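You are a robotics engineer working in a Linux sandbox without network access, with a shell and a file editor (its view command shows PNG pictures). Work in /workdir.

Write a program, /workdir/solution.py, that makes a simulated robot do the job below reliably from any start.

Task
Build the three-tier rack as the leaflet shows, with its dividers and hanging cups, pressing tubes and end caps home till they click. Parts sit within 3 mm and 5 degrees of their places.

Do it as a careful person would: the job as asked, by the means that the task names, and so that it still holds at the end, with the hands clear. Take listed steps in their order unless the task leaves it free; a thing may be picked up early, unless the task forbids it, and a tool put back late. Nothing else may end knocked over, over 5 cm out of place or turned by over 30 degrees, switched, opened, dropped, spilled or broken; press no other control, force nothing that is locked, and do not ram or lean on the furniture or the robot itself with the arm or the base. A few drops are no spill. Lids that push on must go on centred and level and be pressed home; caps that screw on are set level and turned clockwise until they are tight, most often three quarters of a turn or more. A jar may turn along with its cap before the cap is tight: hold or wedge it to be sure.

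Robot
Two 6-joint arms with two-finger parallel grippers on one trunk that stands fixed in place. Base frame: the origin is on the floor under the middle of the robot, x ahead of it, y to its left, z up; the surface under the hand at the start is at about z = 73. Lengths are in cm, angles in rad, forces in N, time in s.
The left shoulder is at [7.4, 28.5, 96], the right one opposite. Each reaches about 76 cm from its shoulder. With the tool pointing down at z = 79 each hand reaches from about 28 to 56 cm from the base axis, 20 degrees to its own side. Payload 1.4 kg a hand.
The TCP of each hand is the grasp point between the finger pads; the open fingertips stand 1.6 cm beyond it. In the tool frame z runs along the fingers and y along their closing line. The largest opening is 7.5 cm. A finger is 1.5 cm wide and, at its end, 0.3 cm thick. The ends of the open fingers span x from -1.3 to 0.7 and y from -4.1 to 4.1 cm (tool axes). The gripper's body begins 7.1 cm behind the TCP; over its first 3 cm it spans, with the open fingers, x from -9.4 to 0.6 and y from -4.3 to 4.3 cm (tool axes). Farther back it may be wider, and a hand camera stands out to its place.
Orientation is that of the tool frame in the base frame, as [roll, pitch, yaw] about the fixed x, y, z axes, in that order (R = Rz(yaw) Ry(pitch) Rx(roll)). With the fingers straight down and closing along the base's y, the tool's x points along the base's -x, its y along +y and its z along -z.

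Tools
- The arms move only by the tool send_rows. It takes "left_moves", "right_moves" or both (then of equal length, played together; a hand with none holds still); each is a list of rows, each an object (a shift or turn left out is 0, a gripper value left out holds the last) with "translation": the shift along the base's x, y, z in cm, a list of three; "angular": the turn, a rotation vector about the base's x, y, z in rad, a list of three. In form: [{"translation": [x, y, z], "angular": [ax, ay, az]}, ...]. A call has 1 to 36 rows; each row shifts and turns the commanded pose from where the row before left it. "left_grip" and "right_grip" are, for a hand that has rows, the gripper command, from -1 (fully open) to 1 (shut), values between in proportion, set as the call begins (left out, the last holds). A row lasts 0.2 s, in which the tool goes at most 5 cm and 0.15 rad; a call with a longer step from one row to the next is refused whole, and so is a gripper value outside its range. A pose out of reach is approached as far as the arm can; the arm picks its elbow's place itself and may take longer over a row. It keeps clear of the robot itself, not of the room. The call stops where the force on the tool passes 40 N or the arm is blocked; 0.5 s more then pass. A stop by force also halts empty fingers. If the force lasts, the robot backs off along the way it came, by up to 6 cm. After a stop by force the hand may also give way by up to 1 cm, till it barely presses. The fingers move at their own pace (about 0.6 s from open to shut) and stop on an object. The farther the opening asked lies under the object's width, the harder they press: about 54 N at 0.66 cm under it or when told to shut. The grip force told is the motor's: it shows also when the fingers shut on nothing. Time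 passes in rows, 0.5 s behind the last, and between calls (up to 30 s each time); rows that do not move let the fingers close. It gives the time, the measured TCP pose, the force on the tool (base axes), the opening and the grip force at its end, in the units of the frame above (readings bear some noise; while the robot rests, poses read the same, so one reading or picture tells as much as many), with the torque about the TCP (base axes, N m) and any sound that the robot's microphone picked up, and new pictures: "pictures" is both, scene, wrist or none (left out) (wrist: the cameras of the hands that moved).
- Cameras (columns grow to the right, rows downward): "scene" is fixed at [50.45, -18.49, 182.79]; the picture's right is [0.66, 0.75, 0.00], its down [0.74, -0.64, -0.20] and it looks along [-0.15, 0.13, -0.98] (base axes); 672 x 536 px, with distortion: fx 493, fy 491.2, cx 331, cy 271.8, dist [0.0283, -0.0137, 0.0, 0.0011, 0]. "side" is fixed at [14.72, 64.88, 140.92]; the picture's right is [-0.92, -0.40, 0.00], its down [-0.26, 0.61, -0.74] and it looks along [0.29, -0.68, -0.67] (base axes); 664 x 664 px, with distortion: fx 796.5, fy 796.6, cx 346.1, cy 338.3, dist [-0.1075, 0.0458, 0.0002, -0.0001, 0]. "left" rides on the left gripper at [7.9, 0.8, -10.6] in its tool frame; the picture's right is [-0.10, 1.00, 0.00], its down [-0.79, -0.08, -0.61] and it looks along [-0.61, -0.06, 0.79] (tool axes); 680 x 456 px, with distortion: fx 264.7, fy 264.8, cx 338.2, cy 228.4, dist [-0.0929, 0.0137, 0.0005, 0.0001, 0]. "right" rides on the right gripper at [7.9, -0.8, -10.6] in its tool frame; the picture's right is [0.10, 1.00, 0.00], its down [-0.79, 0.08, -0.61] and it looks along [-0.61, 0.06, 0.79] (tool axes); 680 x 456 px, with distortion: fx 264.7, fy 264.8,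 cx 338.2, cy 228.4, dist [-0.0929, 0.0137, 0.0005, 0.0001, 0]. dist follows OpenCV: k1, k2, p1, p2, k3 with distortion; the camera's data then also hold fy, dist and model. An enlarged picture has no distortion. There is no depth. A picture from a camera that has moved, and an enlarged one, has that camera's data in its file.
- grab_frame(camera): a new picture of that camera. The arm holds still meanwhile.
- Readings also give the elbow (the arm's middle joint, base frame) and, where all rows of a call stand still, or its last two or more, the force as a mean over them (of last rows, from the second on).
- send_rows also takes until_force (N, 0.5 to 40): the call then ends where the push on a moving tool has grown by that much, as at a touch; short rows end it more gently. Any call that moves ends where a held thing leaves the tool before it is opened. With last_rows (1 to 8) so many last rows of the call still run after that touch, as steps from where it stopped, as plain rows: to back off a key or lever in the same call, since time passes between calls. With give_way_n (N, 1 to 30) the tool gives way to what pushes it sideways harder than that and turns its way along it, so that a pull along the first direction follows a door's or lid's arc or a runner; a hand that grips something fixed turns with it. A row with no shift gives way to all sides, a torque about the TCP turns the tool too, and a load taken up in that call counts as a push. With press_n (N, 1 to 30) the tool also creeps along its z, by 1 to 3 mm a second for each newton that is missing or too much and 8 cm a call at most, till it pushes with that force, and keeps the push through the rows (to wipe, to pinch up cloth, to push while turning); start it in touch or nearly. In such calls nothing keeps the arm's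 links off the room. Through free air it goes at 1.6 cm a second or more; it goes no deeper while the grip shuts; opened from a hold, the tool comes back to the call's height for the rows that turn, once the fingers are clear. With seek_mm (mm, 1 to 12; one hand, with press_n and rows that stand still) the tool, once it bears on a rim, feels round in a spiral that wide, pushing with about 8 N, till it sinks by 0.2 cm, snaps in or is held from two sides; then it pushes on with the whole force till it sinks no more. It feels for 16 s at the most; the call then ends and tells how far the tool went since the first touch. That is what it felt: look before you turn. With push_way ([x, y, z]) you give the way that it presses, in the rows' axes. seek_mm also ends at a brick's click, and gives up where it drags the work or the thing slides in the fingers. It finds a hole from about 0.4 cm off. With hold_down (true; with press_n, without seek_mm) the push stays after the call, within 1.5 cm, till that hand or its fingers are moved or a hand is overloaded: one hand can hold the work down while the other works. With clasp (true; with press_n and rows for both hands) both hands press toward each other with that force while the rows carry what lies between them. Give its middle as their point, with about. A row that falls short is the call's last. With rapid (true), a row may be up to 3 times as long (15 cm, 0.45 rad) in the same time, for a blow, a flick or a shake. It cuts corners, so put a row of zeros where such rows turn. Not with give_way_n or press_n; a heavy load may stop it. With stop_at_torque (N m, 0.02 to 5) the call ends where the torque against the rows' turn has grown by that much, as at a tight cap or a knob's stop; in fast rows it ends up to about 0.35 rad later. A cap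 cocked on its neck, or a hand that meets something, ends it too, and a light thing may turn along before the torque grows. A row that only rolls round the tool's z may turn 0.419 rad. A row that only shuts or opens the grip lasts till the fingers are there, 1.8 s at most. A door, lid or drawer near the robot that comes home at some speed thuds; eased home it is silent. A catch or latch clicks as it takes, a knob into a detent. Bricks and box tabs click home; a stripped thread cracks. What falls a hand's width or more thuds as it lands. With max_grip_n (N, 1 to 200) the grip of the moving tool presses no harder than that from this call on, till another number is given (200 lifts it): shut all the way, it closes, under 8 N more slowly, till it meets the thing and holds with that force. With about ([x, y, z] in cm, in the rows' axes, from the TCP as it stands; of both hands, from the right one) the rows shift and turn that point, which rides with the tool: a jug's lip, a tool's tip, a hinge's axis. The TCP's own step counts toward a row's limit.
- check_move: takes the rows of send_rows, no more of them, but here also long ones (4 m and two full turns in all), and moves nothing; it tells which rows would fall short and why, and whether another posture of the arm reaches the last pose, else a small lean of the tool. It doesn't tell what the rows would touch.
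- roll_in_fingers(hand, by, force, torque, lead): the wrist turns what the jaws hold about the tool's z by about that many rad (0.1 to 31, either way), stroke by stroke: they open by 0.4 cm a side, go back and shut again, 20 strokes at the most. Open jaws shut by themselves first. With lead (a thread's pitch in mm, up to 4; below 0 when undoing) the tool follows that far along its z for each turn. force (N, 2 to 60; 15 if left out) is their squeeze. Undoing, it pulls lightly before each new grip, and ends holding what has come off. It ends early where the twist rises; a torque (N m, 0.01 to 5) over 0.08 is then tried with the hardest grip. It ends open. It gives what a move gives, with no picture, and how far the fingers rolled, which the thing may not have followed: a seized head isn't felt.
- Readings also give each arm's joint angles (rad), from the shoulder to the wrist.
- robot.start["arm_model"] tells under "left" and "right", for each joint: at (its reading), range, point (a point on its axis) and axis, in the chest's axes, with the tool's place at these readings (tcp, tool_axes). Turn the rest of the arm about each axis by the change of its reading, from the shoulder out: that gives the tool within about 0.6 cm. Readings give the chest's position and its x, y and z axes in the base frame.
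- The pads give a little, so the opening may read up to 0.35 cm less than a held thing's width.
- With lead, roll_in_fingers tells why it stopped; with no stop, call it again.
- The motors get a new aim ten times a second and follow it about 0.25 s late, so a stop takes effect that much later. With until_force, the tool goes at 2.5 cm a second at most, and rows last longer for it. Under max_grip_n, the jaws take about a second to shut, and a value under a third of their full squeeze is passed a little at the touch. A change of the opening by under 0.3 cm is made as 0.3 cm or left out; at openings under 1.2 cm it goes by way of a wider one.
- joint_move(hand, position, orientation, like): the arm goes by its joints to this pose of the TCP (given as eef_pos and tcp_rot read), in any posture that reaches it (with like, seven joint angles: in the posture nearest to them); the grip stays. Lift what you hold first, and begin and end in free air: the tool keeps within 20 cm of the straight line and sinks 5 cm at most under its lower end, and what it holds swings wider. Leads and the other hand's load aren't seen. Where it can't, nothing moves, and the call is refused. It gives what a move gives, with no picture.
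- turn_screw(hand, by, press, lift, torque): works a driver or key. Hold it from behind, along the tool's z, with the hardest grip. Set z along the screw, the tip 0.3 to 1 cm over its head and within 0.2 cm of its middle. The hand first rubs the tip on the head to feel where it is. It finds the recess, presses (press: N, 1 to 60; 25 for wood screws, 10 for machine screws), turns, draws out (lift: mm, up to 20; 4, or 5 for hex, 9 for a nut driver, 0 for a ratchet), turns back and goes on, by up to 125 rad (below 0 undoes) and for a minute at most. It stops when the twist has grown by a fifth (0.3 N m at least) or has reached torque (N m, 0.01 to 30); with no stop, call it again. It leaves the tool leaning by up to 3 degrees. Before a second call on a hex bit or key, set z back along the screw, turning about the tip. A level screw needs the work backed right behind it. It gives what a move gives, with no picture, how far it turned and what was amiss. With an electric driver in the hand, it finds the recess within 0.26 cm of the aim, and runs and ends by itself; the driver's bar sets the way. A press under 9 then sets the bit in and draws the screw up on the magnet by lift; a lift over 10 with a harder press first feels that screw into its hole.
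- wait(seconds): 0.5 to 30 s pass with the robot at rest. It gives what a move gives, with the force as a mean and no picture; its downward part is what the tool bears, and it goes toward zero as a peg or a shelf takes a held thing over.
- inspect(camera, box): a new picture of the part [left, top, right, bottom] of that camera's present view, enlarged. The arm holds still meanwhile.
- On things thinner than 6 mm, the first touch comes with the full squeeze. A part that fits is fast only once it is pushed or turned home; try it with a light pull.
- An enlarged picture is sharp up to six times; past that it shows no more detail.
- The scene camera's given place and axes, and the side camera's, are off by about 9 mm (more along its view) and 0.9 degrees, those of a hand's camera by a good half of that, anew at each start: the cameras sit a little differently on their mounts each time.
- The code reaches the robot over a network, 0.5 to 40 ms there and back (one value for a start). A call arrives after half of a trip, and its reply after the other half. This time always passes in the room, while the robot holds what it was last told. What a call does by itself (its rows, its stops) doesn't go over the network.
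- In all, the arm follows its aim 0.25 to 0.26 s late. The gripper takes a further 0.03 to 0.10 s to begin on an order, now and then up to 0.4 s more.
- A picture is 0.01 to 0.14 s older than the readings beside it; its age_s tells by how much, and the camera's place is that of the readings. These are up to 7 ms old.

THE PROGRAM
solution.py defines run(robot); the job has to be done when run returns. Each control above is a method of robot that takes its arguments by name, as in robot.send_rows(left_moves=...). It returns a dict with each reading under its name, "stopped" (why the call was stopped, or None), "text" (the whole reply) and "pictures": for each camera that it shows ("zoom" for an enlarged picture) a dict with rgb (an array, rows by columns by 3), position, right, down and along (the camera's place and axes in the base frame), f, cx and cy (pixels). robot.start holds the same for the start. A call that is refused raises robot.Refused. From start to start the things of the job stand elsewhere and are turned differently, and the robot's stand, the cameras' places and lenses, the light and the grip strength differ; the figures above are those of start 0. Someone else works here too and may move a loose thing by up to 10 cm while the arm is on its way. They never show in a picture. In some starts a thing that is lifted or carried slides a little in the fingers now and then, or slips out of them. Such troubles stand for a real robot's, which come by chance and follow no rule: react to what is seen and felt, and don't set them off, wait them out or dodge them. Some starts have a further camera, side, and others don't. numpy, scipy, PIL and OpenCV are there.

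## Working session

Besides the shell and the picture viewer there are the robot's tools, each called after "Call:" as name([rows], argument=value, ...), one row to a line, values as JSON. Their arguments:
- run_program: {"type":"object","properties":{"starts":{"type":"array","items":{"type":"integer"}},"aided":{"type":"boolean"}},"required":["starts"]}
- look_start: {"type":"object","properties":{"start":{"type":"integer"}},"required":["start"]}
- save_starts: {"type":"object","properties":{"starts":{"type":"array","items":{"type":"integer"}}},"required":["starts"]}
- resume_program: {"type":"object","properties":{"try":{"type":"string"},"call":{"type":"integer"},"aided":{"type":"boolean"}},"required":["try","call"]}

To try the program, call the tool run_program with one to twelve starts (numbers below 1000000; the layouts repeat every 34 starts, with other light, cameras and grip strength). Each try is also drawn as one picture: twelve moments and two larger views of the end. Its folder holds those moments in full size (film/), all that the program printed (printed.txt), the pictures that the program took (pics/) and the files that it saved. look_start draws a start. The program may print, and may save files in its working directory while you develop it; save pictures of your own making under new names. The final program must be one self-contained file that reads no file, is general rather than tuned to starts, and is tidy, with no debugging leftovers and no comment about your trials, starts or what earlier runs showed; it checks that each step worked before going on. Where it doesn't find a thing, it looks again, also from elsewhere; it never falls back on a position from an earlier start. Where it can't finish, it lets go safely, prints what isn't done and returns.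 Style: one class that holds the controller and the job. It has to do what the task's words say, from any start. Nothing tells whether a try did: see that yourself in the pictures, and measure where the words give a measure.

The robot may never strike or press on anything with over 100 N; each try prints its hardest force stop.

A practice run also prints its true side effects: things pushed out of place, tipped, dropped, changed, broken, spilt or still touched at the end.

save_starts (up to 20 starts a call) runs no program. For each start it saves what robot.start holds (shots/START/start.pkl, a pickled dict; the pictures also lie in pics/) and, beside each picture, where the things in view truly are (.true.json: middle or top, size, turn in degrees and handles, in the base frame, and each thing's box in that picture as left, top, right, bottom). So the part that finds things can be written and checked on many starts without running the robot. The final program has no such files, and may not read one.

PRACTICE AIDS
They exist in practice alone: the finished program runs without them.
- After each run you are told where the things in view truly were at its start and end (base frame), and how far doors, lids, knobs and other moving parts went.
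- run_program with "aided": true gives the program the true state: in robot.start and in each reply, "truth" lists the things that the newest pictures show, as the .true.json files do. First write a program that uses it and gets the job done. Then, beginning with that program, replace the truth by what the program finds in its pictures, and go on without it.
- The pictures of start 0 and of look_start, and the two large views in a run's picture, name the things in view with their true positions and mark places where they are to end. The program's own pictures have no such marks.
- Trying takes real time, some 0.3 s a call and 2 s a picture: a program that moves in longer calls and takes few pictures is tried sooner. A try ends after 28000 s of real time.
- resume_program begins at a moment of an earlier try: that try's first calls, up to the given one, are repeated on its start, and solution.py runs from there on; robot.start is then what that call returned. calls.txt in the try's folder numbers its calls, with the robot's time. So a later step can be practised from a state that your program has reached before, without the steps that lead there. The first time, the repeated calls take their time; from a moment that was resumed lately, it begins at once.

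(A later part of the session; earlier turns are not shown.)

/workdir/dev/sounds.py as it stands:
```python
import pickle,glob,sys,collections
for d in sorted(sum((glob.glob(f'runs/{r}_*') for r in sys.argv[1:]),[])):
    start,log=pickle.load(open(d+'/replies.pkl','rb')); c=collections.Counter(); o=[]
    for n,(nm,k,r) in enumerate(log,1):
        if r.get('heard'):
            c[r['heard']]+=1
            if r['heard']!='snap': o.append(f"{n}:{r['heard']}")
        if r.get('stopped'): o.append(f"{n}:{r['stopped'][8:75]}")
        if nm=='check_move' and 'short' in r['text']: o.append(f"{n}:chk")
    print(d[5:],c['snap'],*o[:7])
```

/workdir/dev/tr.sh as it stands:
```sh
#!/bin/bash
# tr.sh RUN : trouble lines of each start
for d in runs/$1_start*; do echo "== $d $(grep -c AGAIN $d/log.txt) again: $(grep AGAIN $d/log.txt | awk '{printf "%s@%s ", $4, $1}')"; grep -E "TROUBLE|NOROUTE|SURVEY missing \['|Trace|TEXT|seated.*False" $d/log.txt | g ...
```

View /workdir/dev/g.png

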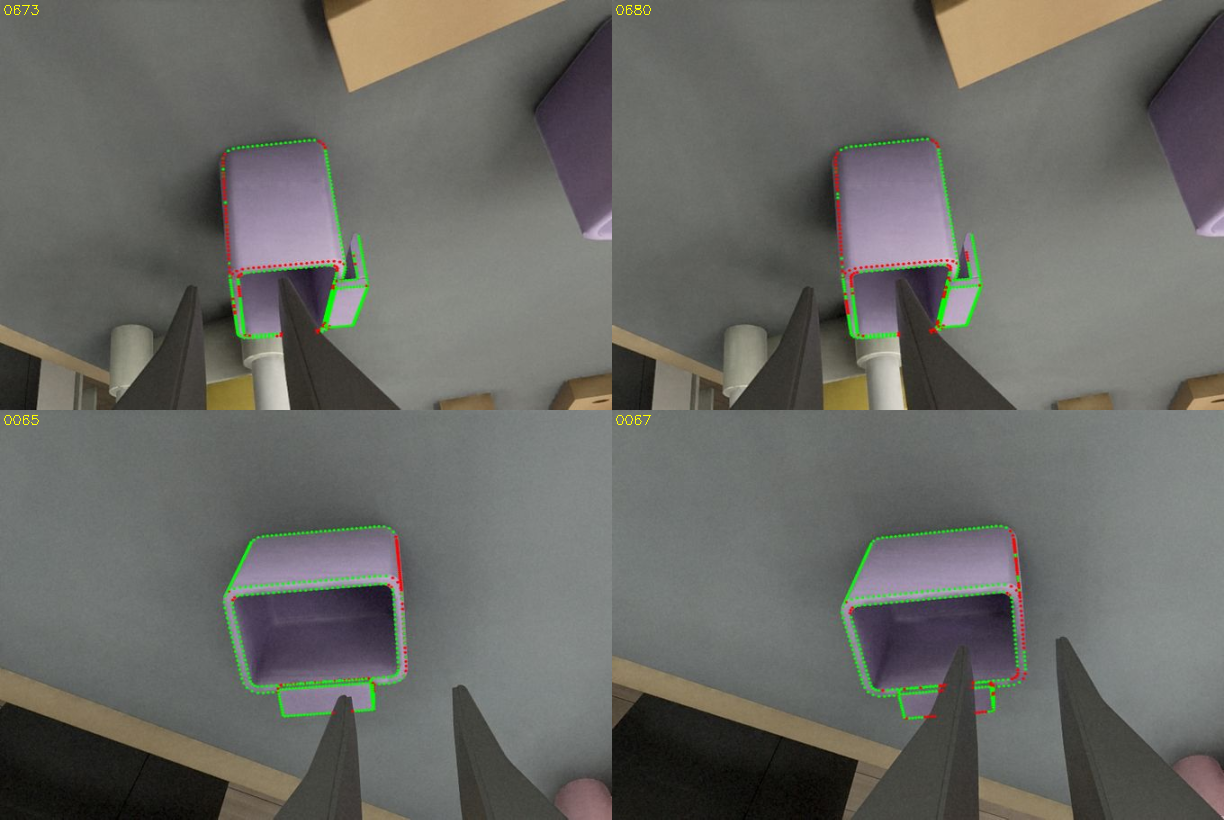

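Call:
run_program(starts=[103,110,114,115,122,123,126,127,129,132,133,135])

```text
start 103: the program ran to its end; ended at 1040 s after 729 calls; force stops 0; side effects: none; picture: runs/025_start103/film.png
truly, at the start (base frame, cm): cream rack tray middle [46.5, 3.0, 75.4], turned 78.0 degrees; green rack tray middle [26.5, 28.0, 75.4], turned -90.0 degrees; pink rack tray middle [27.8, -25.1, 75.4], turned -66.0 degrees; yellow tray divider middle [40.5, 34.9, 76.2], turned -90.0 degrees; yellow tray divider middle [40.5, 30.3, 76.2], turned -90.0 degrees; yellow tray divider middle [40.5, 25.7, 76.2], turned -90.0 degrees; yellow tray divider middle [40.5, 21.1, 76.2], turned -90.0 degrees; purple hanging cup middle [26.3, 11.5, 76.0], turned -85.0 degrees; purple hanging cup middle [29.8, -0.3, 76.0], turned 84.0 degrees; long white tube middle [51.0, 34.9, 80.2], turned -90.0 degrees; long white tube middle [51.0, 30.3, 80.2], turned -90.0 degrees; long white tube middle [51.0, 25.7, 80.2], turned -90.0 degrees; long white tube middle [51.0, 21.1, 80.2], turned -90.0 degrees; short blue tube middle [51.0, -23.1, 79.0], turned -90.0 degrees; short blue tube middle [51.0, -27.7, 79.0], turned -90.0 degrees; short blue tube middle [51.0, -32.3, 79.0], turned -90.0 degrees
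truly, at the end (base frame, cm): cream rack tray middle [33.0, 0.6, 75.4], turned 89.0 degrees; green rack tray middle [33.0, 0.6, 89.0], turned 89.0 degrees; pink rack tray middle [33.0, 0.6, 100.1], turned 89.0 degrees; yellow tray divider middle [33.1, 0.7, 100.7], turned -91.0 degrees; yellow tray divider middle [33.0, 0.7, 89.6], turned -91.0 degrees; yellow tray divider middle [33.0, -2.1, 76.0], turned -91.0 degrees; yellow tray divider middle [33.0, 3.3, 76.0], turned -91.0 degrees; purple hanging cup middle [26.1, -3.3, 99.7], turned -91.0 degrees; purple hanging cup middle [26.1, 4.7, 99.7], turned -91.0 degrees; long white tube middle [29.1, 9.6, 82.1], turned 179.0 degrees; long white tube middle [37.1, 9.5, 82.1], turned 104.0 degrees; long white tube middle [28.9, -8.3, 82.1], turned 121.0 degrees; long white tube middle [36.9, -8.4, 82.1], turned -89.0 degrees; short blue tube middle [37.1, 9.5, 94.4], turned 30.0 degrees; short blue tube middle [29.1, 9.6, 94.4], turned 30.0 degrees; short blue tube middle [36.9, -8.4, 94.4], turned -15.0 degrees

start 110: the program ran to its end; ended at 1058 s after 776 calls; force stops 0; side effects: none; picture: runs/025_start110/film.png
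truly, at the start (base frame, cm): cream rack tray middle [44.9, 4.9, 75.4], turned -90.0 degrees; green rack tray middle [30.1, 36.4, 75.4], turned 76.0 degrees; pink rack tray middle [30.3, -29.3, 75.4], turned 85.0 degrees; yellow tray divider middle [45.4, 40.8, 76.2], turned -90.0 degrees; yellow tray divider middle [45.4, 36.2, 76.2], turned -90.0 degrees; yellow tray divider middle [45.4, 31.6, 76.2], turned -90.0 degrees; yellow tray divider middle [45.4, 27.0, 76.2], turned -90.0 degrees; purple hanging cup middle [31.9, 13.8, 76.0], turned 75.0 degrees; purple hanging cup middle [25.3, -2.3, 76.0], turned -15.0 degrees; long white tube middle [55.9, 40.8, 80.2], turned -90.0 degrees; long white tube middle [55.9, 36.2, 80.2], turned -90.0 degrees; long white tube middle [55.9, 31.6, 80.2], turned -90.0 degrees; long white tube middle [55.9, 27.0, 80.2], turned -90.0 degrees; short blue tube middle [55.9, -17.2, 79.0], turned -90.0 degrees; short blue tube middle [55.9, -21.8, 79.0], turned -90.0 degrees; short blue tube middle [55.9, -26.4, 79.0], turned -90.0 degrees
truly, at the end (base frame, cm): cream rack tray middle [33.8, 0.2, 75.4], turned -89.0 degrees; green rack tray middle [33.8, 0.1, 89.0], turned 91.0 degrees; pink rack tray middle [33.9, 0.1, 100.1], turned 91.0 degrees; yellow tray divider middle [33.8, 0.1, 100.7], turned -89.0 degrees; yellow tray divider middle [33.8, 0.2, 89.6], turned -89.0 degrees; yellow tray divider middle [33.9, -2.6, 76.0], turned -89.0 degrees; yellow tray divider middle [33.8, 2.8, 76.0], turned -89.0 degrees; purple hanging cup middle [26.9, 4.0, 99.7], turned -89.0 degrees; purple hanging cup middle [27.1, -3.9, 99.7], turned -89.0 degrees; long white tube middle [29.7, 9.0, 82.1], turned -179.0 degrees; long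 white tube middle [37.7, 9.2, 82.1], turned 120.0 degrees; long white tube middle [30.0, -8.9, 82.1], turned 121.0 degrees; long white tube middle [38.0, -8.7, 82.1], turned 121.0 degrees; short blue tube middle [37.7, 9.2, 94.4], turned 61.0 degrees; short blue tube middle [29.7, 9.0, 94.4], turned 15.0 degrees; short blue tube middle [38.0, -8.7, 94.4], turned -29.0 degrees

start 114: the program ran to its end; ended at 1177 s after 848 calls; force stops 0; side effects: none; picture: runs/025_start114/film.png
truly, at the start (base frame, cm): cream rack tray middle [43.5, 2.6, 75.4], turned 141.0 degrees; green rack tray middle [26.5, 28.0, 75.4], turned -90.0 degrees; pink rack tray middle [26.3, -25.6, 75.4], turned 79.0 degrees; yellow tray divider middle [40.5, 34.9, 76.2], turned -90.0 degrees; yellow tray divider middle [40.5, 30.3, 76.2], turned -90.0 degrees; yellow tray divider middle [40.5, 25.7, 76.2], turned -90.0 degrees; yellow tray divider middle [40.5, 21.1, 76.2], turned -90.0 degrees; purple hanging cup middle [23.3, 10.9, 76.0], turned 109.0 degrees; purple hanging cup middle [27.0, -1.9, 76.0], turned 75.0 degrees; long white tube middle [51.0, 34.9, 80.2], turned -90.0 degrees; long white tube middle [51.0, 30.3, 80.2], turned -90.0 degrees; long white tube middle [51.0, 25.7, 80.2], turned -90.0 degrees; long white tube middle [51.0, 21.1, 80.2], turned -90.0 degrees; short blue tube middle [51.0, -23.1, 79.0], turned -90.0 degrees; short blue tube middle [51.0, -27.7, 79.0], turned -90.0 degrees; short blue tube middle [51.0, -32.3, 79.0], turned -90.0 degrees
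truly, at the end (base frame, cm): cream rack tray middle [33.6, 0.0, 75.4], turned 90.0 degrees; green rack tray middle [33.6, 0.0, 89.0], turned 90.0 degrees; pink rack tray middle [33.6, 0.0, 100.1], turned 91.0 degrees; yellow tray divider middle [33.6, 0.0, 100.7], turned -89.0 degrees; yellow tray divider middle [33.5, 0.0, 89.6], turned -89.0 degrees; yellow tray divider middle [33.6, 2.6, 76.0], turned -90.0 degrees; yellow tray divider middle [33.5, -2.8, 76.0], turned -90.0 degrees; purple hanging cup middle [33.8, -39.4, 76.0], turned 5.0 degrees; purple hanging cup middle [48.4, -14.5, 76.0], turned -115.0 degrees; long white tube middle [29.5, 8.9, 82.1], turned 150.0 degrees; long white tube middle [37.5, 8.9, 82.1], turned 90.0 degrees; long white tube middle [29.6, -9.0, 82.1], turned -120.0 degrees; long white tube middle [37.6, -9.0, 82.1], turned -75.0 degrees; short blue tube middle [37.5, 9.0, 94.4], turned 30.0 degrees; short blue tube middle [29.5, 8.9, 94.4], turned 16.0 degrees; short blue tube middle [37.6, -8.9, 94.4], turned -14.0 degrees
Stopped, as something is in the cap's way. Not in place: cup, cup, cap, cap.

start 115: the program ran to its end; ended at 1094 s after 774 calls; force stops 0; side effects: none; picture: runs/025_start115/film.png
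truly, at the start (base frame, cm): cream rack tray middle [36.5, -5.2, 75.4], turned -4.0 degrees; green rack tray middle [31.8, 23.9, 75.4], turned -91.0 degrees; pink rack tray middle [29.7, -39.7, 75.4], turned 108.0 degrees; yellow tray divider middle [45.9, 30.7, 76.2], turned -91.0 degrees; yellow tray divider middle [45.9, 26.1, 76.2], turned -91.0 degrees; yellow tray divider middle [45.8, 21.5, 76.2], turned -91.0 degrees; yellow tray divider middle [45.8, 16.9, 76.2], turned -91.0 degrees; purple hanging cup middle [42.8, 9.5, 76.0], turned 144.0 degrees; purple hanging cup middle [32.1, -15.6, 76.0], turned 1.0 degrees; long white tube middle [56.4, 30.5, 80.2], turned -91.0 degrees; long white tube middle [56.4, 25.9, 80.2], turned -91.0 degrees; long white tube middle [56.3, 21.3, 80.2], turned -91.0 degrees; long white tube middle [56.3, 16.7, 80.2], turned -91.0 degrees; short blue tube middle [55.8, -27.5, 79.0], turned -91.0 degrees; short blue tube middle [55.7, -32.1, 79.0], turned -91.0 degrees; short blue tube middle [55.7, -36.7, 79.0], turned -91.0 degrees
truly, at the end (base frame, cm): cream rack tray middle [34.0, -0.2, 75.4], turned 91.0 degrees; green rack tray middle [34.0, -0.2, 89.0], turned -89.0 degrees; pink rack tray middle [34.1, -0.2, 100.1], turned 91.0 degrees; yellow tray divider middle [34.1, -0.2, 100.7], turned -89.0 degrees; yellow tray divider middle [34.1, -0.2, 89.6], turned -89.0 degrees; yellow tray divider middle [34.1, -2.9, 76.0], turned -89.0 degrees; yellow tray divider middle [34.0, 2.5, 76.0], turned -89.0 degrees; purple hanging cup middle [27.3, -4.5, 99.7], turned -89.0 degrees; purple hanging cup middle [27.1, 3.5, 99.7], turned -89.0 degrees; long white tube middle [29.8, 8.6, 82.1], turned -178.0 degrees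; long white tube middle [37.8, 8.8, 82.1], turned 121.0 degrees; long white tube middle [30.2, -9.3, 82.1], turned 137.0 degrees; long white tube middle [38.2, -9.1, 82.1], turned 151.0 degrees; short blue tube middle [37.8, 8.9, 94.4], turned 16.0 degrees; short blue tube middle [29.8, 8.7, 94.4], turned 17.0 degrees; short blue tube middle [38.2, -9.0, 94.4], turned -13.0 degrees

start 122: the program ran to its end; ended at 1214 s after 896 calls; force stops 0; side effects: none; picture: runs/025_start122/film.png
truly, at the start (base frame, cm): cream rack tray middle [45.0, 10.6, 75.4], turned -162.0 degrees; green rack tray middle [23.7, 35.5, 75.4], turned -83.0 degrees; pink rack tray middle [26.4, -28.2, 75.4], turned -74.0 degrees; yellow tray divider middle [40.5, 39.9, 76.2], turned -90.0 degrees; yellow tray divider middle [40.5, 35.3, 76.2], turned -90.0 degrees; yellow tray divider middle [40.5, 30.7, 76.2], turned -90.0 degrees; yellow tray divider middle [40.5, 26.1, 76.2], turned -90.0 degrees; purple hanging cup middle [26.0, 12.7, 76.0], turned 116.0 degrees; purple hanging cup middle [23.0, 4.9, 76.0], turned 99.0 degrees; long white tube middle [51.0, 39.9, 80.2], turned -90.0 degrees; long white tube middle [51.0, 35.3, 80.2], turned -90.0 degrees; long white tube middle [51.0, 30.7, 80.2], turned -90.0 degrees; long white tube middle [51.0, 26.1, 80.2], turned -90.0 degrees; short blue tube middle [51.0, -18.1, 79.0], turned -90.0 degrees; short blue tube middle [51.0, -22.7, 79.0], turned -90.0 degrees; short blue tube middle [51.0, -27.3, 79.0], turned -90.0 degrees
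truly, at the end (base frame, cm): cream rack tray middle [33.5, -0.8, 75.4], turned -90.0 degrees; green rack tray middle [33.5, -0.8, 89.0], turned 90.0 degrees; pink rack tray middle [33.5, -0.8, 100.1], turned 90.0 degrees; yellow tray divider middle [33.4, -0.8, 100.7], turned -90.0 degrees; yellow tray divider middle [33.5, -0.8, 89.6], turned -90.0 degrees; yellow tray divider middle [33.5, -3.5, 76.0], turned -90.0 degrees; yellow tray divider middle [33.5, 1.9, 76.0], turned -90.0 degrees; purple hanging cup middle [26.6, 3.3, 99.7], turned -90.0 degrees; purple hanging cup middle [26.6, -4.7, 99.7], turned -90.0 degrees; long white tube middle [29.5, 8.2, 82.1], turned 180.0 degrees; long white tube middle [37.5, 8.2, 82.1], turned 104.0 degrees; long white tube middle [29.5, -9.7, 82.1], turned 105.0 degrees; long white tube middle [37.5, -9.7, 82.1], turned -59.0 degrees; short blue tube middle [37.5, 8.1, 94.4], turned -31.0 degrees; short blue tube middle [29.5, 8.2, 94.4], turned -151.0 degrees; short blue tube middle [37.5, -9.8, 94.4], turned -15.0 degrees

start 123: the program ran to its end; ended at 1084 s after 775 calls; force stops 0; side effects: none; picture: runs/025_start123/film.png
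truly, at the start (base frame, cm): cream rack tray middle [46.4, 7.8, 75.4], turned 178.0 degrees; green rack tray middle [24.3, 41.0, 75.4], turned -87.0 degrees; pink rack tray middle [30.0, -35.9, 75.4], turned -96.0 degrees; yellow tray divider middle [40.5, 39.9, 76.2], turned -90.0 degrees; yellow tray divider middle [40.5, 35.3, 76.2], turned -90.0 degrees; yellow tray divider middle [40.5, 30.7, 76.2], turned -90.0 degrees; yellow tray divider middle [40.5, 26.1, 76.2], turned -90.0 degrees; purple hanging cup middle [50.6, 19.9, 76.0], turned -16.0 degrees; purple hanging cup middle [22.5, 2.8, 76.0], turned 72.0 degrees; long white tube middle [51.0, 39.9, 80.2], turned -90.0 degrees; long white tube middle [51.0, 35.3, 80.2], turned -90.0 degrees; long white tube middle [51.0, 30.7, 80.2], turned -90.0 degrees; long white tube middle [51.0, 26.1, 80.2], turned -90.0 degrees; short blue tube middle [51.0, -18.1, 79.0], turned -90.0 degrees; short blue tube middle [51.0, -22.7, 79.0], turned -90.0 degrees; short blue tube middle [51.0, -27.3, 79.0], turned -90.0 degrees
truly, at the end (base frame, cm): cream rack tray middle [33.9, -1.3, 75.4], turned -90.0 degrees; green rack tray middle [33.9, -1.2, 89.0], turned 90.0 degrees; pink rack tray middle [33.9, -1.2, 100.1], turned 90.0 degrees; yellow tray divider middle [33.9, -1.2, 100.7], turned -90.0 degrees; yellow tray divider middle [33.9, -1.2, 89.6], turned -90.0 degrees; yellow tray divider middle [33.9, -4.0, 76.0], turned -90.0 degrees; yellow tray divider middle [33.9, 1.5, 76.0], turned -90.0 degrees; purple hanging cup middle [27.0, 2.8, 99.7], turned -90.0 degrees; purple hanging cup middle [27.0, -5.2, 99.7], turned -90.0 degrees; long white tube middle [29.9, 7.7, 82.1], turned -180.0 degrees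; long white tube middle [37.9, 7.7, 82.1], turned 105.0 degrees; long white tube middle [29.8, -10.2, 82.1], turned 104.0 degrees; long white tube middle [37.8, -10.2, 82.1], turned -60.0 degrees; short blue tube middle [37.9, 7.7, 94.4], turned -31.0 degrees; short blue tube middle [29.9, 7.7, 94.4], turned -150.0 degrees; short blue tube middle [37.8, -10.2, 94.4], turned -15.0 degrees

start 126: the program ran to its end; ended at 1126 s after 825 calls; force stops 0; side effects: none; picture: runs/025_start126/film.png
truly, at the start (base frame, cm): cream rack tray middle [44.7, 21.3, 75.4], turned -176.0 degrees; green rack tray middle [31.1, 44.2, 75.4], turned 105.0 degrees; pink rack tray middle [31.5, -20.0, 75.4], turned -90.0 degrees; yellow tray divider middle [45.5, 44.9, 76.2], turned -90.0 degrees; yellow tray divider middle [45.5, 40.3, 76.2], turned -90.0 degrees; yellow tray divider middle [45.5, 35.7, 76.2], turned -90.0 degrees; yellow tray divider middle [45.5, 31.1, 76.2], turned -90.0 degrees; purple hanging cup middle [25.0, 19.7, 76.0], turned -75.0 degrees; purple hanging cup middle [29.1, 7.1, 76.0], turned 82.0 degrees; long white tube middle [56.0, 44.9, 80.2], turned -90.0 degrees; long white tube middle [56.0, 40.3, 80.2], turned -90.0 degrees; long white tube middle [56.0, 35.7, 80.2], turned -90.0 degrees; long white tube middle [56.0, 31.1, 80.2], turned -90.0 degrees; short blue tube middle [56.0, -13.1, 79.0], turned -90.0 degrees; short blue tube middle [56.0, -17.7, 79.0], turned -90.0 degrees; short blue tube middle [56.0, -22.3, 79.0], turned -90.0 degrees
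truly, at the end (base frame, cm): cream rack tray middle [33.7, 4.3, 75.4], turned -90.0 degrees; green rack tray middle [33.7, 4.3, 89.0], turned -90.0 degrees; pink rack tray middle [33.7, 4.3, 100.1], turned -90.0 degrees; yellow tray divider middle [33.7, 4.3, 100.7], turned -90.0 degrees; yellow tray divider middle [33.7, 4.3, 89.6], turned -90.0 degrees; yellow tray divider middle [33.7, 1.6, 76.0], turned -90.0 degrees; yellow tray divider middle [33.7, 6.9, 76.0], turned -90.0 degrees; purple hanging cup middle [26.9, 8.4, 99.7], turned -90.0 degrees; purple hanging cup middle [26.8, 0.3, 99.7], turned -90.0 degrees; long white tube middle [29.7, 13.2, 82.1], turned 165.0 degrees; long white tube middle [37.7, 13.2, 82.1], turned 105.0 degrees; long white tube middle [29.7, -4.7, 82.1], turned 104.0 degrees; long white tube middle [37.7, -4.7, 82.1], turned 120.0 degrees; short blue tube middle [37.7, 13.2, 94.4], turned -46.0 degrees; short blue tube middle [29.7, 13.2, 94.4], turned 15.0 degrees; short blue tube middle [37.7, -4.7, 94.4], turned -15.0 degrees

start 127: the program ran to its end; ended at 1031 s after 733 calls; force stops 0; side effects: none; picture: runs/025_start127/film.png
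truly, at the start (base frame, cm): cream rack tray middle [42.0, -8.9, 75.4], turned 84.0 degrees; green rack tray middle [31.3, 22.7, 75.4], turned -89.0 degrees; pink rack tray middle [31.0, -43.7, 75.4], turned -62.0 degrees; yellow tray divider middle [45.2, 29.7, 76.2], turned -89.0 degrees; yellow tray divider middle [45.3, 25.1, 76.2], turned -89.0 degrees; yellow tray divider middle [45.3, 20.5, 76.2], turned -89.0 degrees; yellow tray divider middle [45.4, 15.9, 76.2], turned -89.0 degrees; purple hanging cup middle [29.7, 8.1, 76.0], turned 102.0 degrees; purple hanging cup middle [26.5, -7.1, 76.0], turned 44.0 degrees; long white tube middle [55.7, 29.8, 80.2], turned -89.0 degrees; long white tube middle [55.8, 25.2, 80.2], turned -89.0 degrees; long white tube middle [55.8, 20.6, 80.2], turned -89.0 degrees; long white tube middle [55.9, 16.0, 80.2], turned -89.0 degrees; short blue tube middle [56.4, -28.1, 79.0], turned -89.0 degrees; short blue tube middle [56.4, -32.7, 79.0], turned -89.0 degrees; short blue tube middle [56.5, -37.3, 79.0], turned -89.0 degrees
truly, at the end (base frame, cm): cream rack tray middle [34.0, -1.7, 75.4], turned 89.0 degrees; green rack tray middle [34.0, -1.8, 89.0], turned -91.0 degrees; pink rack tray middle [34.0, -1.8, 100.1], turned -91.0 degrees; yellow tray divider middle [34.0, -1.7, 100.7], turned -91.0 degrees; yellow tray divider middle [34.0, -1.7, 89.6], turned -91.0 degrees; yellow tray divider middle [33.9, -4.5, 76.0], turned -91.0 degrees; yellow tray divider middle [34.1, 0.9, 76.0], turned -91.0 degrees; purple hanging cup middle [27.1, -5.6, 99.7], turned -91.0 degrees; purple hanging cup middle [27.2, 2.3, 99.7], turned -91.0 degrees; long white tube middle [30.1, 7.3, 82.1], turned 179.0 degrees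; long white tube middle [38.1, 7.1, 82.1], turned 119.0 degrees; long white tube middle [29.9, -10.6, 82.1], turned 134.0 degrees; long white tube middle [37.9, -10.8, 82.1], turned 134.0 degrees; short blue tube middle [38.1, 7.1, 94.4], turned 13.0 degrees; short blue tube middle [30.1, 7.2, 94.4], turned -1.0 degrees; short blue tube middle [37.9, -10.8, 94.4], turned -16.0 degrees

start 129: the program ran to its end; ended at 714 s after 542 calls; force stops 0; side effects: none; picture: runs/025_start129/film.png
truly, at the start (base frame, cm): cream rack tray middle [50.9, -14.8, 75.4], turned -39.0 degrees; green rack tray middle [35.7, 19.4, 75.4], turned -108.0 degrees; pink rack tray middle [36.9, -45.4, 75.4], turned 86.0 degrees; yellow tray divider middle [52.0, 26.0, 76.2], turned -91.0 degrees; yellow tray divider middle [52.0, 21.4, 76.2], turned -91.0 degrees; yellow tray divider middle [51.9, 16.8, 76.2], turned -91.0 degrees; yellow tray divider middle [51.9, 12.2, 76.2], turned -91.0 degrees; purple hanging cup middle [30.7, -0.1, 76.0], turned -153.0 degrees; purple hanging cup middle [31.7, -16.3, 76.0], turned -101.0 degrees; long white tube middle [62.5, 25.9, 80.2], turned -91.0 degrees; long white tube middle [62.5, 21.3, 80.2], turned -91.0 degrees; long white tube middle [62.4, 16.7, 80.2], turned -91.0 degrees; long white tube middle [62.4, 12.1, 80.2], turned -91.0 degrees; short blue tube middle [61.9, -32.1, 79.0], turned -91.0 degrees; short blue tube middle [61.9, -36.7, 79.0], turned -91.0 degrees; short blue tube middle [61.8, -41.3, 79.0], turned -91.0 degrees
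truly, at the end (base frame, cm): cream rack tray middle [35.6, -5.0, 75.4], turned -89.0 degrees; green rack tray middle [35.6, -5.0, 89.0], turned -89.0 degrees; pink rack tray middle [44.5, -45.3, 76.4], turned 93.0 degrees; yellow tray divider middle [52.1, 26.2, 76.2], turned -91.0 degrees; yellow tray divider middle [35.7, -4.9, 89.6], turned -89.0 degrees; yellow tray divider middle [35.6, -2.3, 76.0], turned -89.0 degrees; yellow tray divider middle [35.7, -7.7, 76.0], turned -89.0 degrees; purple hanging cup middle [43.7, -26.5, 76.0], turned -112.0 degrees; purple hanging cup middle [33.4, -26.4, 76.0], turned -104.0 degrees; long white tube middle [31.5, 3.9, 82.1], turned 166.0 degrees; long white tube middle [39.5, 4.1, 82.1], turned 135.0 degrees; long white tube middle [31.8, -14.0, 82.1], turned 151.0 degrees; long white tube middle [39.8, -13.8, 82.1], turned -179.0 degrees; short blue tube middle [39.5, 4.1, 94.4], turned -29.0 degrees; short blue tube middle [31.5, 3.9, 94.4], turned -28.0 degrees; short blue tube middle [39.8, -13.8, 94.4], turned -73.0 degrees
Stopped, as the pink tray is not where it was. Not in place: pink tray, cup, cup, divider, cap, cap, cap, cap.

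start 132: the program ran to its end; ended at 1095 s after 824 calls; force stops 0; side effects: none; picture: runs/025_start132/film.png
truly, at the start (base frame, cm): cream rack tray middle [45.5, -7.4, 75.4], turned -17.0 degrees; green rack tray middle [27.1, 23.9, 75.4], turned 94.0 degrees; pink rack tray middle [28.3, -39.1, 75.4], turned 104.0 degrees; yellow tray divider middle [41.5, 28.9, 76.2], turned -90.0 degrees; yellow tray divider middle [41.5, 24.3, 76.2], turned -90.0 degrees; yellow tray divider middle [41.5, 19.7, 76.2], turned -90.0 degrees; yellow tray divider middle [41.5, 15.1, 76.2], turned -90.0 degrees; purple hanging cup middle [23.2, 4.3, 76.0], turned -2.0 degrees; purple hanging cup middle [27.3, -6.4, 76.0], turned 8.0 degrees; long white tube middle [52.0, 28.9, 80.2], turned -90.0 degrees; long white tube middle [52.0, 24.3, 80.2], turned -90.0 degrees; long white tube middle [52.0, 19.7, 80.2], turned -90.0 degrees; long white tube middle [52.0, 15.1, 80.2], turned -90.0 degrees; short blue tube middle [52.0, -29.1, 79.0], turned -90.0 degrees; short blue tube middle [52.0, -33.7, 79.0], turned -90.0 degrees; short blue tube middle [52.0, -38.3, 79.0], turned -90.0 degrees
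truly, at the end (base frame, cm): cream rack tray middle [34.8, -1.7, 75.4], turned -90.0 degrees; green rack tray middle [34.8, -1.7, 89.0], turned 90.0 degrees; pink rack tray middle [34.8, -1.7, 100.1], turned 90.0 degrees; yellow tray divider middle [34.8, -1.7, 100.7], turned -90.0 degrees; yellow tray divider middle [34.8, -1.6, 89.6], turned -90.0 degrees; yellow tray divider middle [34.8, 1.0, 76.0], turned -90.0 degrees; yellow tray divider middle [34.8, -4.4, 76.0], turned -90.0 degrees; purple hanging cup middle [51.1, -20.5, 76.0], turned -142.0 degrees; purple hanging cup middle [32.3, -21.6, 76.0], turned -85.0 degrees; long white tube middle [30.7, 7.2, 82.1], turned 135.0 degrees; long white tube middle [38.7, 7.3, 82.1], turned -115.0 degrees; long white tube middle [30.8, -10.7, 82.1], turned -120.0 degrees; long white tube middle [38.8, -10.6, 82.1], turned -60.0 degrees; short blue tube middle [38.7, 7.3, 94.4], turned 31.0 degrees; short blue tube middle [30.7, 7.2, 94.4], turned 15.0 degrees; short blue tube middle [38.9, -10.6, 94.4], turned -12.0 degrees
Stopped, as the right arm was stopped (stopped in row 4 (right hand): the arm was blocked (hand on something outside); the commanded pose is now the measured one). Not in place: cup, cup, cap.

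start 133: the program ran to its end; ended at 1227 s after 1069 calls; force stops 0; side effects: none; picture: runs/025_start133/film.png
truly, at the start (base frame, cm): cream rack tray middle [41.4, -8.3, 75.4], turned 46.0 degrees; green rack tray middle [26.5, 23.0, 75.4], turned -90.0 degrees; pink rack tray middle [26.5, -35.0, 75.4], turned -90.0 degrees; yellow tray divider middle [40.5, 29.9, 76.2], turned -90.0 degrees; yellow tray divider middle [40.5, 25.3, 76.2], turned -90.0 degrees; yellow tray divider middle [40.5, 20.7, 76.2], turned -90.0 degrees; yellow tray divider middle [40.5, 16.1, 76.2], turned -90.0 degrees; purple hanging cup middle [53.0, 7.0, 76.0], turned -158.0 degrees; purple hanging cup middle [23.8, -16.9, 76.0], turned -96.0 degrees; long white tube middle [51.0, 29.9, 80.2], turned -90.0 degrees; long white tube middle [51.0, 25.3, 80.2], turned -90.0 degrees; long white tube middle [51.0, 20.7, 80.2], turned -90.0 degrees; long white tube middle [51.0, 16.1, 80.2], turned -90.0 degrees; short blue tube middle [51.0, -28.1, 79.0], turned -90.0 degrees; short blue tube middle [51.0, -32.7, 79.0], turned -90.0 degrees; short blue tube middle [51.0, -37.3, 79.0], turned -90.0 degrees
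truly, at the end (base frame, cm): cream rack tray middle [33.9, -1.3, 75.4], turned 89.0 degrees; green rack tray middle [33.9, -1.3, 89.0], turned -91.0 degrees; pink rack tray middle [33.9, -1.4, 100.1], turned 89.0 degrees; yellow tray divider middle [33.9, -1.3, 100.7], turned -91.0 degrees; yellow tray divider middle [34.0, -1.3, 89.6], turned -91.0 degrees; yellow tray divider middle [34.0, 1.3, 76.0], turned -91.0 degrees; yellow tray divider middle [33.9, -4.1, 76.0], turned -91.0 degrees; purple hanging cup middle [50.0, 6.7, 76.0], turned -84.0 degrees; purple hanging cup middle [48.9, -17.0, 76.0], turned -138.0 degrees; long white tube middle [30.1, 7.7, 82.1], turned 134.0 degrees; long white tube middle [38.1, 7.5, 82.1], turned -121.0 degrees; long white tube middle [29.8, -10.2, 82.1], turned -121.0 degrees; long white tube middle [37.8, -10.4, 82.1], turned -61.0 degrees; short blue tube middle [38.0, 7.5, 94.4], turned 29.0 degrees; short blue tube middle [30.0, 7.7, 94.4], turned 14.0 degrees; short blue tube middle [37.8, -10.4, 94.4], turned -16.0 degrees
Stopped, as no cap is to be found. Not in place: cup, cup, cap.

start 135: the program ran to its end; ended at 1116 s after 820 calls; force stops 0; side effects: none; picture: runs/025_start135/film.png
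truly, at the start (base frame, cm): cream rack tray middle [53.9, 7.1, 75.4], turned -117.0 degrees; green rack tray middle [32.1, 34.6, 75.4], turned -94.0 degrees; pink rack tray middle [37.5, -29.3, 75.4], turned -94.0 degrees; yellow tray divider middle [50.4, 39.5, 76.2], turned -90.0 degrees; yellow tray divider middle [50.4, 34.9, 76.2], turned -90.0 degrees; yellow tray divider middle [50.3, 30.3, 76.2], turned -90.0 degrees; yellow tray divider middle [50.3, 25.7, 76.2], turned -90.0 degrees; purple hanging cup middle [36.0, 14.2, 76.0], turned -60.0 degrees; purple hanging cup middle [31.8, -0.5, 76.0], turned 42.0 degrees; long white tube middle [60.9, 39.4, 80.2], turned -90.0 degrees; long white tube middle [60.9, 34.8, 80.2], turned -90.0 degrees; long white tube middle [60.8, 30.2, 80.2], turned -90.0 degrees; long white tube middle [60.8, 25.6, 80.2], turned -90.0 degrees; short blue tube middle [60.7, -18.6, 79.0], turned -90.0 degrees; short blue tube middle [60.7, -23.2, 79.0], turned -90.0 degrees; short blue tube middle [60.7, -27.8, 79.0], turned -90.0 degrees
truly, at the end (base frame, cm): cream rack tray middle [34.5, -1.6, 75.4], turned -91.0 degrees; green rack tray middle [34.4, -1.6, 89.0], turned -91.0 degrees; pink rack tray middle [34.4, -1.6, 100.1], turned -91.0 degrees; yellow tray divider middle [34.3, -1.6, 100.7], turned -92.0 degrees; yellow tray divider middle [34.4, -1.6, 89.6], turned -92.0 degrees; yellow tray divider middle [34.3, -4.3, 76.0], turned -91.0 degrees; yellow tray divider middle [34.5, 1.1, 76.0], turned -91.0 degrees; purple hanging cup middle [27.6, 2.7, 99.7], turned -91.0 degrees; purple hanging cup middle [27.4, -5.4, 99.7], turned -91.0 degrees; long white tube middle [30.7, 7.5, 82.1], turned 179.0 degrees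; long white tube middle [38.7, 7.3, 82.1], turned 134.0 degrees; long white tube middle [30.2, -10.4, 82.1], turned 149.0 degrees; long white tube middle [38.2, -10.6, 82.1], turned 149.0 degrees; short blue tube middle [38.6, 7.3, 94.4], turned -1.0 degrees; short blue tube middle [30.6, 7.5, 94.4], turned -47.0 degrees; short blue tube middle [38.2, -10.6, 94.4], turned -61.0 degrees
```

```bash
cd /workdir && bash dev/tr.sh 025 130 14; python3 dev/sounds.py 025 | cut -c1-250; grep -H "seated cup" runs/025_*/log.txt | cut -c15-120
```

```text
== runs/025_start103 0 again: 
 619   869 TROUBLE the fingers do not get to the cap
== runs/025_start110 2 again: divider@149 divider@526 
 632   876 TROUBLE no grasp takes the cap to its place
 684   945   TEXT heard: pop
== runs/025_start114 2 again: white@237 cap@702 
 664   940 TROUBLE the cap does not show in the fingers
 741  1019 TROUBLE the right arm was stopped (out of reach)
 786  1069 TROUBLE the cap is not where it was
 810  1109 TROUBLE something is in the cap's way
== runs/025_start115 0 again: 
== runs/025_start122 0 again: 
 726  1013 TROUBLE the cup sits 0.2 cm beside its place
== runs/025_start123 0 again: 
  89    87 SURVEY missing ['cap']
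 665   926 TROUBLE no cap is to be found
== runs/025_start126 0 again: 
 747  1039 TROUBLE the cup sits 0.3 cm beside its place
== runs/025_start127 1 again: white@268 
== runs/025_start129 1 again: blue@465 
 497   660 TROUBLE the right arm was stopped (stopped in row 9 (right hand): the held thing left the tool; the commanded pose is n
 505   668 TROUBLE the pink tray is not where it was
== runs/025_start132 1 again: white@267 
 680   935   TEXT stops so far: 1
 680   935 TROUBLE the right arm was stopped (stopped in row 4 (right hand): the arm was blocked (hand on something outside); the 
 681   937   TEXT stops so far: 1
 702   958   TEXT stops so far: 2
 702   958 TROUBLE the right arm was stopped (stopped in row 4 (right hand): the arm was blocked (hand on something outside); the 
 703   960   TEXT stops so far: 2
 723   979   TEXT stops so far: 3
 723   979 TROUBLE the right arm was stopped (stopped in row 4 (right hand): the arm was blocked (hand on something outside); the 
 724   981   TEXT stops so far: 3
 743   999   TEXT stops so far: 4
 743   999 TROUBLE the right arm was stopped (stopped in row 4 (right hand): the arm was blocked (hand on something outside); the 
 744  1001   TEXT stops so far: 4
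 763  1020   TEXT stops so far: 5
 763  1020 TROUBLE the right arm was stopped (stopped in row 4 (right hand): the arm was blocked (hand on something outside); the 
== runs/025_start133 0 again: 
  93    76 SURVEY missing ['cap']
  93    76 TROUBLE no grasp takes the cup to its place
 721   908 TROUBLE no cap is to be found
 742   935 TROUBLE the cap is not where it was
 799   990 TROUBLE no cap is to be found
== runs/025_start135 0 again: 
 770  1049 TROUBLE the cup sits 0.2 cm beside its place
025_start103 12
025_start110 13 684:pop
025_start114 11
025_start115 12
025_start122 12
025_start123 12
025_start126 12
025_start127 12
025_start129 8 496:in row 9 (right hand): the held thing left the tool; the commanded 
025_start132 11 679:in row 4 (right hand): the arm was blocked (hand on something outsi 701:in row 4 (right hand): the arm was blocked (hand on something outsi 722:in row 4 (right hand): the arm was blocked (hand on something outsi 742:in row 4 (righ
025_start133 11
025_start135 12
103/log.txt: 689   965 seated cup right [-4.    -0.024] [0.018 0.016]
103/log.txt: 721  1021 seated cup right [4.    0.009] [0.015 0.021]
103/log.txt: 728  1040 seated cup scene [-4.    -0.026] [0.06  0.025]
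103/log.txt: 729  1040 seated cup scene [4.    0.055] [0.029 0.015]
110/log.txt: 732  1000 seated cup left [-4.     0.006] [-0.007  0.005]
110/log.txt: 769  1042 seated cup left [ 4.    -0.002] [-0.013 -0.015]
110/log.txt: 775  1058 seated cup scene [-4.     0.044] [ 0.042 -0.021]
110/log.txt: 776  1058 seated cup scene [4.    0.056] [ 0.031 -0.019]
115/log.txt: 729  1018 seated cup right [-4.    -0.067] [ 0.003 -0.031]
115/log.txt: 767  1076 seated cup right [ 4.   -0.05] [-0.004 -0.025]
115/log.txt: 773  1094 seated cup scene [-4.    -0.091] [-0.039  0.012]
115/log.txt: 774  1094 seated cup scene [ 4.    -0.095] [-0.033  0.011]
122/log.txt: 726  1013 seated cup left [-4.    -0.245] [0.03 0.01]
122/log.txt: 756  1034 seated cup left [-4.     0.218] [0.022 0.011]
122/log.txt: 792  1059 seated cup left [-4.     0.116] [0.041 0.007]
122/log.txt: 834  1124 seated cup left [4.    0.052] [0.031 0.004]
122/log.txt: 840  1144 seated cup scene [-4.     0.185] [0.017 0.012]
122/log.txt: 890  1199 seated cup left [-4.     0.032] [0.04  0.001]
122/log.txt: 895  1214 seated cup scene [-4.     0.083] [0.017 0.011]
122/log.txt: 896  1214 seated cup scene [4.    0.077] [0.022 0.012]
123/log.txt: 735  1029 seated cup left [-4.    -0.053] [0.019 0.019]
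123/log.txt: 768  1068 seated cup left [4.    0.023] [ 0.009 -0.021]
123/log.txt: 774  1084 seated cup scene [-4.    -0.053] [0.013 0.012]
123/log.txt: 775  1084 seated cup scene [ 4. -0.] [0.021 0.015]
126/log.txt: 747  1039 seated cup left [-4.    0.26] [-0.014  0.002]
126/log.txt: 789  1077 seated cup left [-4.    -0.101] [ 0.026 -0.011]
126/log.txt: 819  1110 seated cup left [4.    0.121] [-0.002 -0.053]
126/log.txt: 824  1126 seated cup scene [-4.    -0.117] [ 0.026 -0.015]
126/log.txt: 825  1126 seated cup scene [4.    0.109] [ 0.029 -0.016]
127/log.txt: 693   958 seated cup right [-4.    0.06] [-0.027  0.017]
127/log.txt: 726  1014 seated cup right [ 4.    -0.017] [-0.016 -0.033]
127/log.txt: 732  1030 seated cup scene [-4.     0.049] [-0.064 -0.013]
127/log.txt: 733  1030 seated cup scene [4.    0.015] [-0.045 -0.012]
135/log.txt: 733   996 seated cup left [-4.     0.123] [-0.022  0.009]
135/log.txt: 765  1034 seated cup left [4.    0.012] [-0.026  0.004]
135/log.txt: 770  1049 seated cup scene [-4.     0.196] [-0.036 -0.009]
135/log.txt: 814  1101 seated cup left [-4.    -0.062] [-0.028  0.01 ]
135/log.txt: 819  1115 seated cup scene [-4.    -0.003] [-0.033 -0.009]
135/log.txt: 820  1115 seated cup scene [4.    0.136] [-0.019 -0.01 ]
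```

```bash
cd /workdir && awk '$1>=484' runs/025_start129/log.txt | cut -c1-190 | head -70; ls runs/025_start129/ov | awk '$1>="0490"' | tr '\n' ' '
```

```text
 485   642    fit right pink tray n 753 q 0.81 s 1.5 blur 4.9 [-0.071  0.167  0.034  0.008  0.003  0.001]
 486   644   glide right miss [ 0.006 -0.015 -0.025] F [-1.  0. -0.] dq [ 1. -2. -1.  3.  2.  4.]
 487   644    fit right pink tray n 662 q 0.79 s 1.7 blur 3.5 [0.12  0.015 0.051 0.006 0.001 0.003]
 487   644    fitW right pink tray n 661 q 0.78 s 1.2 blur 15.3 [0.123 0.024 0.049 0.008 0.001 0.003]
 488   645   glide right miss [-0.044  0.016 -0.116] F [-1. -0.  0.] dq [-2. -3. -4.  9. -4.  1.]
 489   646   grip right 0 -> 0.26 49.9
 490   648   glide right miss [-0.322  0.274 -0.892] F [-1. -0. -2.] dq [ -4. -22.  -6.   8. -12.   0.]
 491   648    fit right pink tray n 523 q 0.76 s 0.7 blur 8.5 [-0.016  0.12  -0.134  0.003 -0.    -0.003]
 491   648    fitW right pink tray n 523 q 0.76 s 0.5 blur 19.7 [-0.016  0.121 -0.134  0.003 -0.    -0.003]
 491   648 INSERT pink tray right [ 35.651 -13.742 101.143] z [ 0.637 -0.003 -0.771] strain 0.0
 497   660 TROUBLE the right arm was stopped (stopped in row 9 (right hand): the held thing left the tool; the commanded pose is now the measured one)
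 501   663    fit scene pink tray n 849 q 0.56 s 1.5 blur 10.1 [-0.087 -0.554  0.933  0.    -0.     0.06 ]
 501   663    fit scene pink tray n 868 q 0.58 s 3.9 blur 10.1 [ 0.98  -0.402  0.599  0.001 -0.001 -0.282]
 501   663    fit scene pink tray n 851 q 0.28 s 4.0 blur 10.1 [-0.356  1.053 -0.373 -0.     0.     0.315]
 501   663    fit scene pink tray n 871 q 0.23 s 2.7 blur 10.2 [-0.17   0.67   0.96  -0.    -0.     0.085]
 501   663 locate pink tray [ 43.233 -48.433  75.292] 0.559 0.593 [1.152 1.144 0.702 0.512]
 501   663 PICK pink tray right [ 43.461 -54.506  76.451] z [ 0.5    0.006 -0.866] strain 0.0 cost 0.419 w 0.25 to [35.987 -5.869 98.201 -0.004  0.003 -1.577]
 502   665   grip right 2.25 -> 2.21 0.1
 505   668    fit right pink tray n 771 q 0.32 s 1.7 blur 5.0 [-0.224 -0.186  0.131  0.001  0.007  0.002]
 505   668    fitW right pink tray n 777 q 0.31 s 0.9 blur 19.5 [-0.261 -0.267  0.118 -0.     0.005  0.017]
 505   668 TROUBLE the pink tray is not where it was
 509   672    fit scene pink tray n 850 q 0.64 s 1.5 blur 10.1 [-0.128 -0.634  0.796  0.002 -0.    -0.001]
 509   672    fit scene pink tray n 850 q 0.60 s 4.0 blur 10.0 [ 0.627 -0.494  1.218  0.001 -0.     0.339]
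 509   672    fit scene pink tray n 868 q 0.62 s 4.5 blur 10.2 [ 0.759 -0.953  0.581  0.002 -0.    -0.341]
 509   672    fit scene pink tray n 872 q 0.24 s 1.3 blur 10.1 [-0.118 -0.099  0.87   0.     0.     0.025]
 509   672 locate pink tray [ 43.193 -48.427  75.291] 0.645 0.577 [1.219 1.177 1.192 0.521]
 509   672 PICK pink tray right [ 43.292 -54.483  76.451] z [ 0.501  0.005 -0.865] strain 0.0 cost 0.486 w 0.25 to [35.983 -5.871 98.2   -0.004  0.003 -1.577]
 509   672   grip right 2.25 -> 2.21 0.0
 512   677    fit right pink tray n 764 q 0.32 s 1.5 blur 5.0 [-0.222  0.025  0.17   0.002  0.005  0.004]
 512   677    fitW right pink tray n 758 q 0.32 s 1.0 blur 19.2 [-0.249  0.064  0.187  0.001  0.004  0.021]
 512   677 TROUBLE the pink tray is not where it was
 516   680    fit scene pink tray n 850 q 0.64 s 1.3 blur 10.1 [-0.118 -0.57   0.69   0.002 -0.     0.002]
 516   680    fit scene pink tray n 850 q 0.66 s 4.9 blur 10.0 [ 0.958  0.432  1.36   0.001 -0.001  0.351]
 516   680    fit scene pink tray n 849 q 0.57 s 4.8 blur 10.3 [ 0.85   0.938  0.515  0.001  0.    -0.342]
 516   680    fit scene pink tray n 872 q 0.24 s 1.3 blur 10.1 [-0.157 -0.051  0.836 -0.    -0.     0.026]
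 516   680 locate pink tray [ 43.144 -48.418  75.29 ] 0.655 0.595 [1.209 1.25  1.136 0.525]
 516   680 PICK pink tray right [ 43.246 -38.749  76.377] z [ 0.767  0.009 -0.642] strain 0.0 cost 0.621 w 0.25 to [35.966 -5.873 98.198  0.004  0.004  1.564]
 516   680   grip right 2.25 -> 2.21 0.1
 519   685    fit right pink tray n 770 q 0.34 s 1.2 blur 4.7 [-0.06  -0.2    0.047  0.001 -0.005 -0.002]
 519   685    fitW right pink tray n 770 q 0.31 s 0.9 blur 14.5 [-0.128 -0.318  0.131  0.001 -0.005  0.006]
 519   685 TROUBLE the pink tray is not where it was
 523   690    fit scene pink tray n 850 q 0.60 s 1.4 blur 10.0 [-0.215 -0.571  0.875  0.001 -0.    -0.01 ]
 523   690    fit scene pink tray n 850 q 0.65 s 4.7 blur 10.0 [ 0.9    0.382  1.258  0.001 -0.001  0.349]
 523   690    fit scene pink tray n 866 q 0.58 s 4.0 blur 10.2 [ 0.592  0.411  0.331  0.001 -0.    -0.344]
 523   690    fit scene pink tray n 872 q 0.23 s 1.2 blur 10.1 [-0.189 -0.121  0.729 -0.    -0.     0.023]
 523   690 locate pink tray [ 43.173 -48.475  75.29 ] 0.651 0.595 [1.181 1.245 1.139 0.512]
 523   690 PICK pink tray right [ 43.466 -54.476  76.426] z [ 0.643  0.008 -0.765] strain 0.0 cost 0.562 w 0.25 to [35.953 -5.875 98.197 -0.004  0.004 -1.578]
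 523   690   grip right 2.25 -> 2.21 0.0
 526   694    fit right pink tray n 761 q 0.28 s 2.0 blur 4.9 [-0.227 -0.31   0.153  0.     0.004  0.003]
 526   694    fitW right pink tray n 760 q 0.28 s 1.3 blur 17.0 [-0.316 -0.197  0.135  0.001  0.01   0.028]
 526   694 TROUBLE the pink tray is not where it was
 530   698    fit scene pink tray n 850 q 0.58 s 1.2 blur 10.0 [-0.252 -0.464  0.713  0.001 -0.    -0.   ]
 530   698    fit scene pink tray n 850 q 0.66 s 4.3 blur 10.0 [ 0.872  0.228  0.702  0.001 -0.     0.346]
 530   698    fit scene pink tray n 849 q 0.64 s 4.3 blur 10.2 [ 0.63  -0.909  0.414  0.002  0.    -0.344]
 530   698    fit scene pink tray n 872 q 0.24 s 1.3 blur 10.1 [ 0.166  0.249  0.659 -0.     0.     0.023]
 530   698 locate pink tray [ 43.196 -48.525  75.289] 0.659 0.574 [1.174 1.232 1.205 0.527]
 530   698 PICK pink tray right [ 43.225 -54.414  76.451] z [ 0.501  0.005 -0.866] strain 0.0 cost 0.672 w 0.25 to [35.944 -5.877 98.196 -0.004  0.004 -1.578]
 530   698   grip right 2.25 -> 2.21 0.1
 533   702    fit right pink tray n 768 q 0.32 s 1.3 blur 5.1 [-0.181 -0.062  0.14   0.     0.004  0.005]
 533   702    fitW right pink tray n 764 q 0.35 s 1.7 blur 19.3 [-0.189 -0.24   0.292  0.002  0.008  0.029]
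 533   702 TROUBLE the pink tray is not where it was
 537   706    fit scene pink tray n 850 q 0.62 s 1.3 blur 10.1 [-0.3   -0.476  0.749  0.001 -0.001  0.003]
 537   706    fit scene pink tray n 850 q 0.67 s 4.5 blur 10.0 [ 0.795  0.333  1.082  0.001 -0.001  0.352]
 537   706    fit scene pink tray n 850 q 0.62 s 4.2 blur 10.2 [ 0.636 -0.789  0.29   0.001 -0.    -0.342]
 537   706    fit scene pink tray n 873 q 0.24 s 1.2 blur 10.1 [ 0.135  0.211  0.604 -0.     0.     0.026]
 537   706 locate pink tray [ 43.201 -48.566  75.288] 0.666 0.594 [1.21  1.26  1.203 0.52 ]
 537   706 PICK pink tray right [ 43.476 -54.441  76.454] z [ 0.501  0.006 -0.866] strain 0.0 cost 0.42 w 0.25 to [35.934 -5.879 98.195 -0.004  0.004 -1.578]
 537   706   grip right 2.25 -> 2.21 0.1
 540   710    fit right pink tray n 775 q 0.29 s 2.2 blur 5.1 [-0.173 -0.166  0.236  0.002  0.001  0.017]
 540   710    fitW right pink tray n 775 q 0.31 s 1.3 blur 19.5 [-0.257 -0.129  0.209  0.002  0.007  0.028]
0491.jpg 0501.jpg 0505.jpg 0509.jpg 0512.jpg 0516.jpg 0519.jpg 0523.jpg 0526.jpg 0530.jpg 0533.jpg 0537.jpg 0540.jpg 
```

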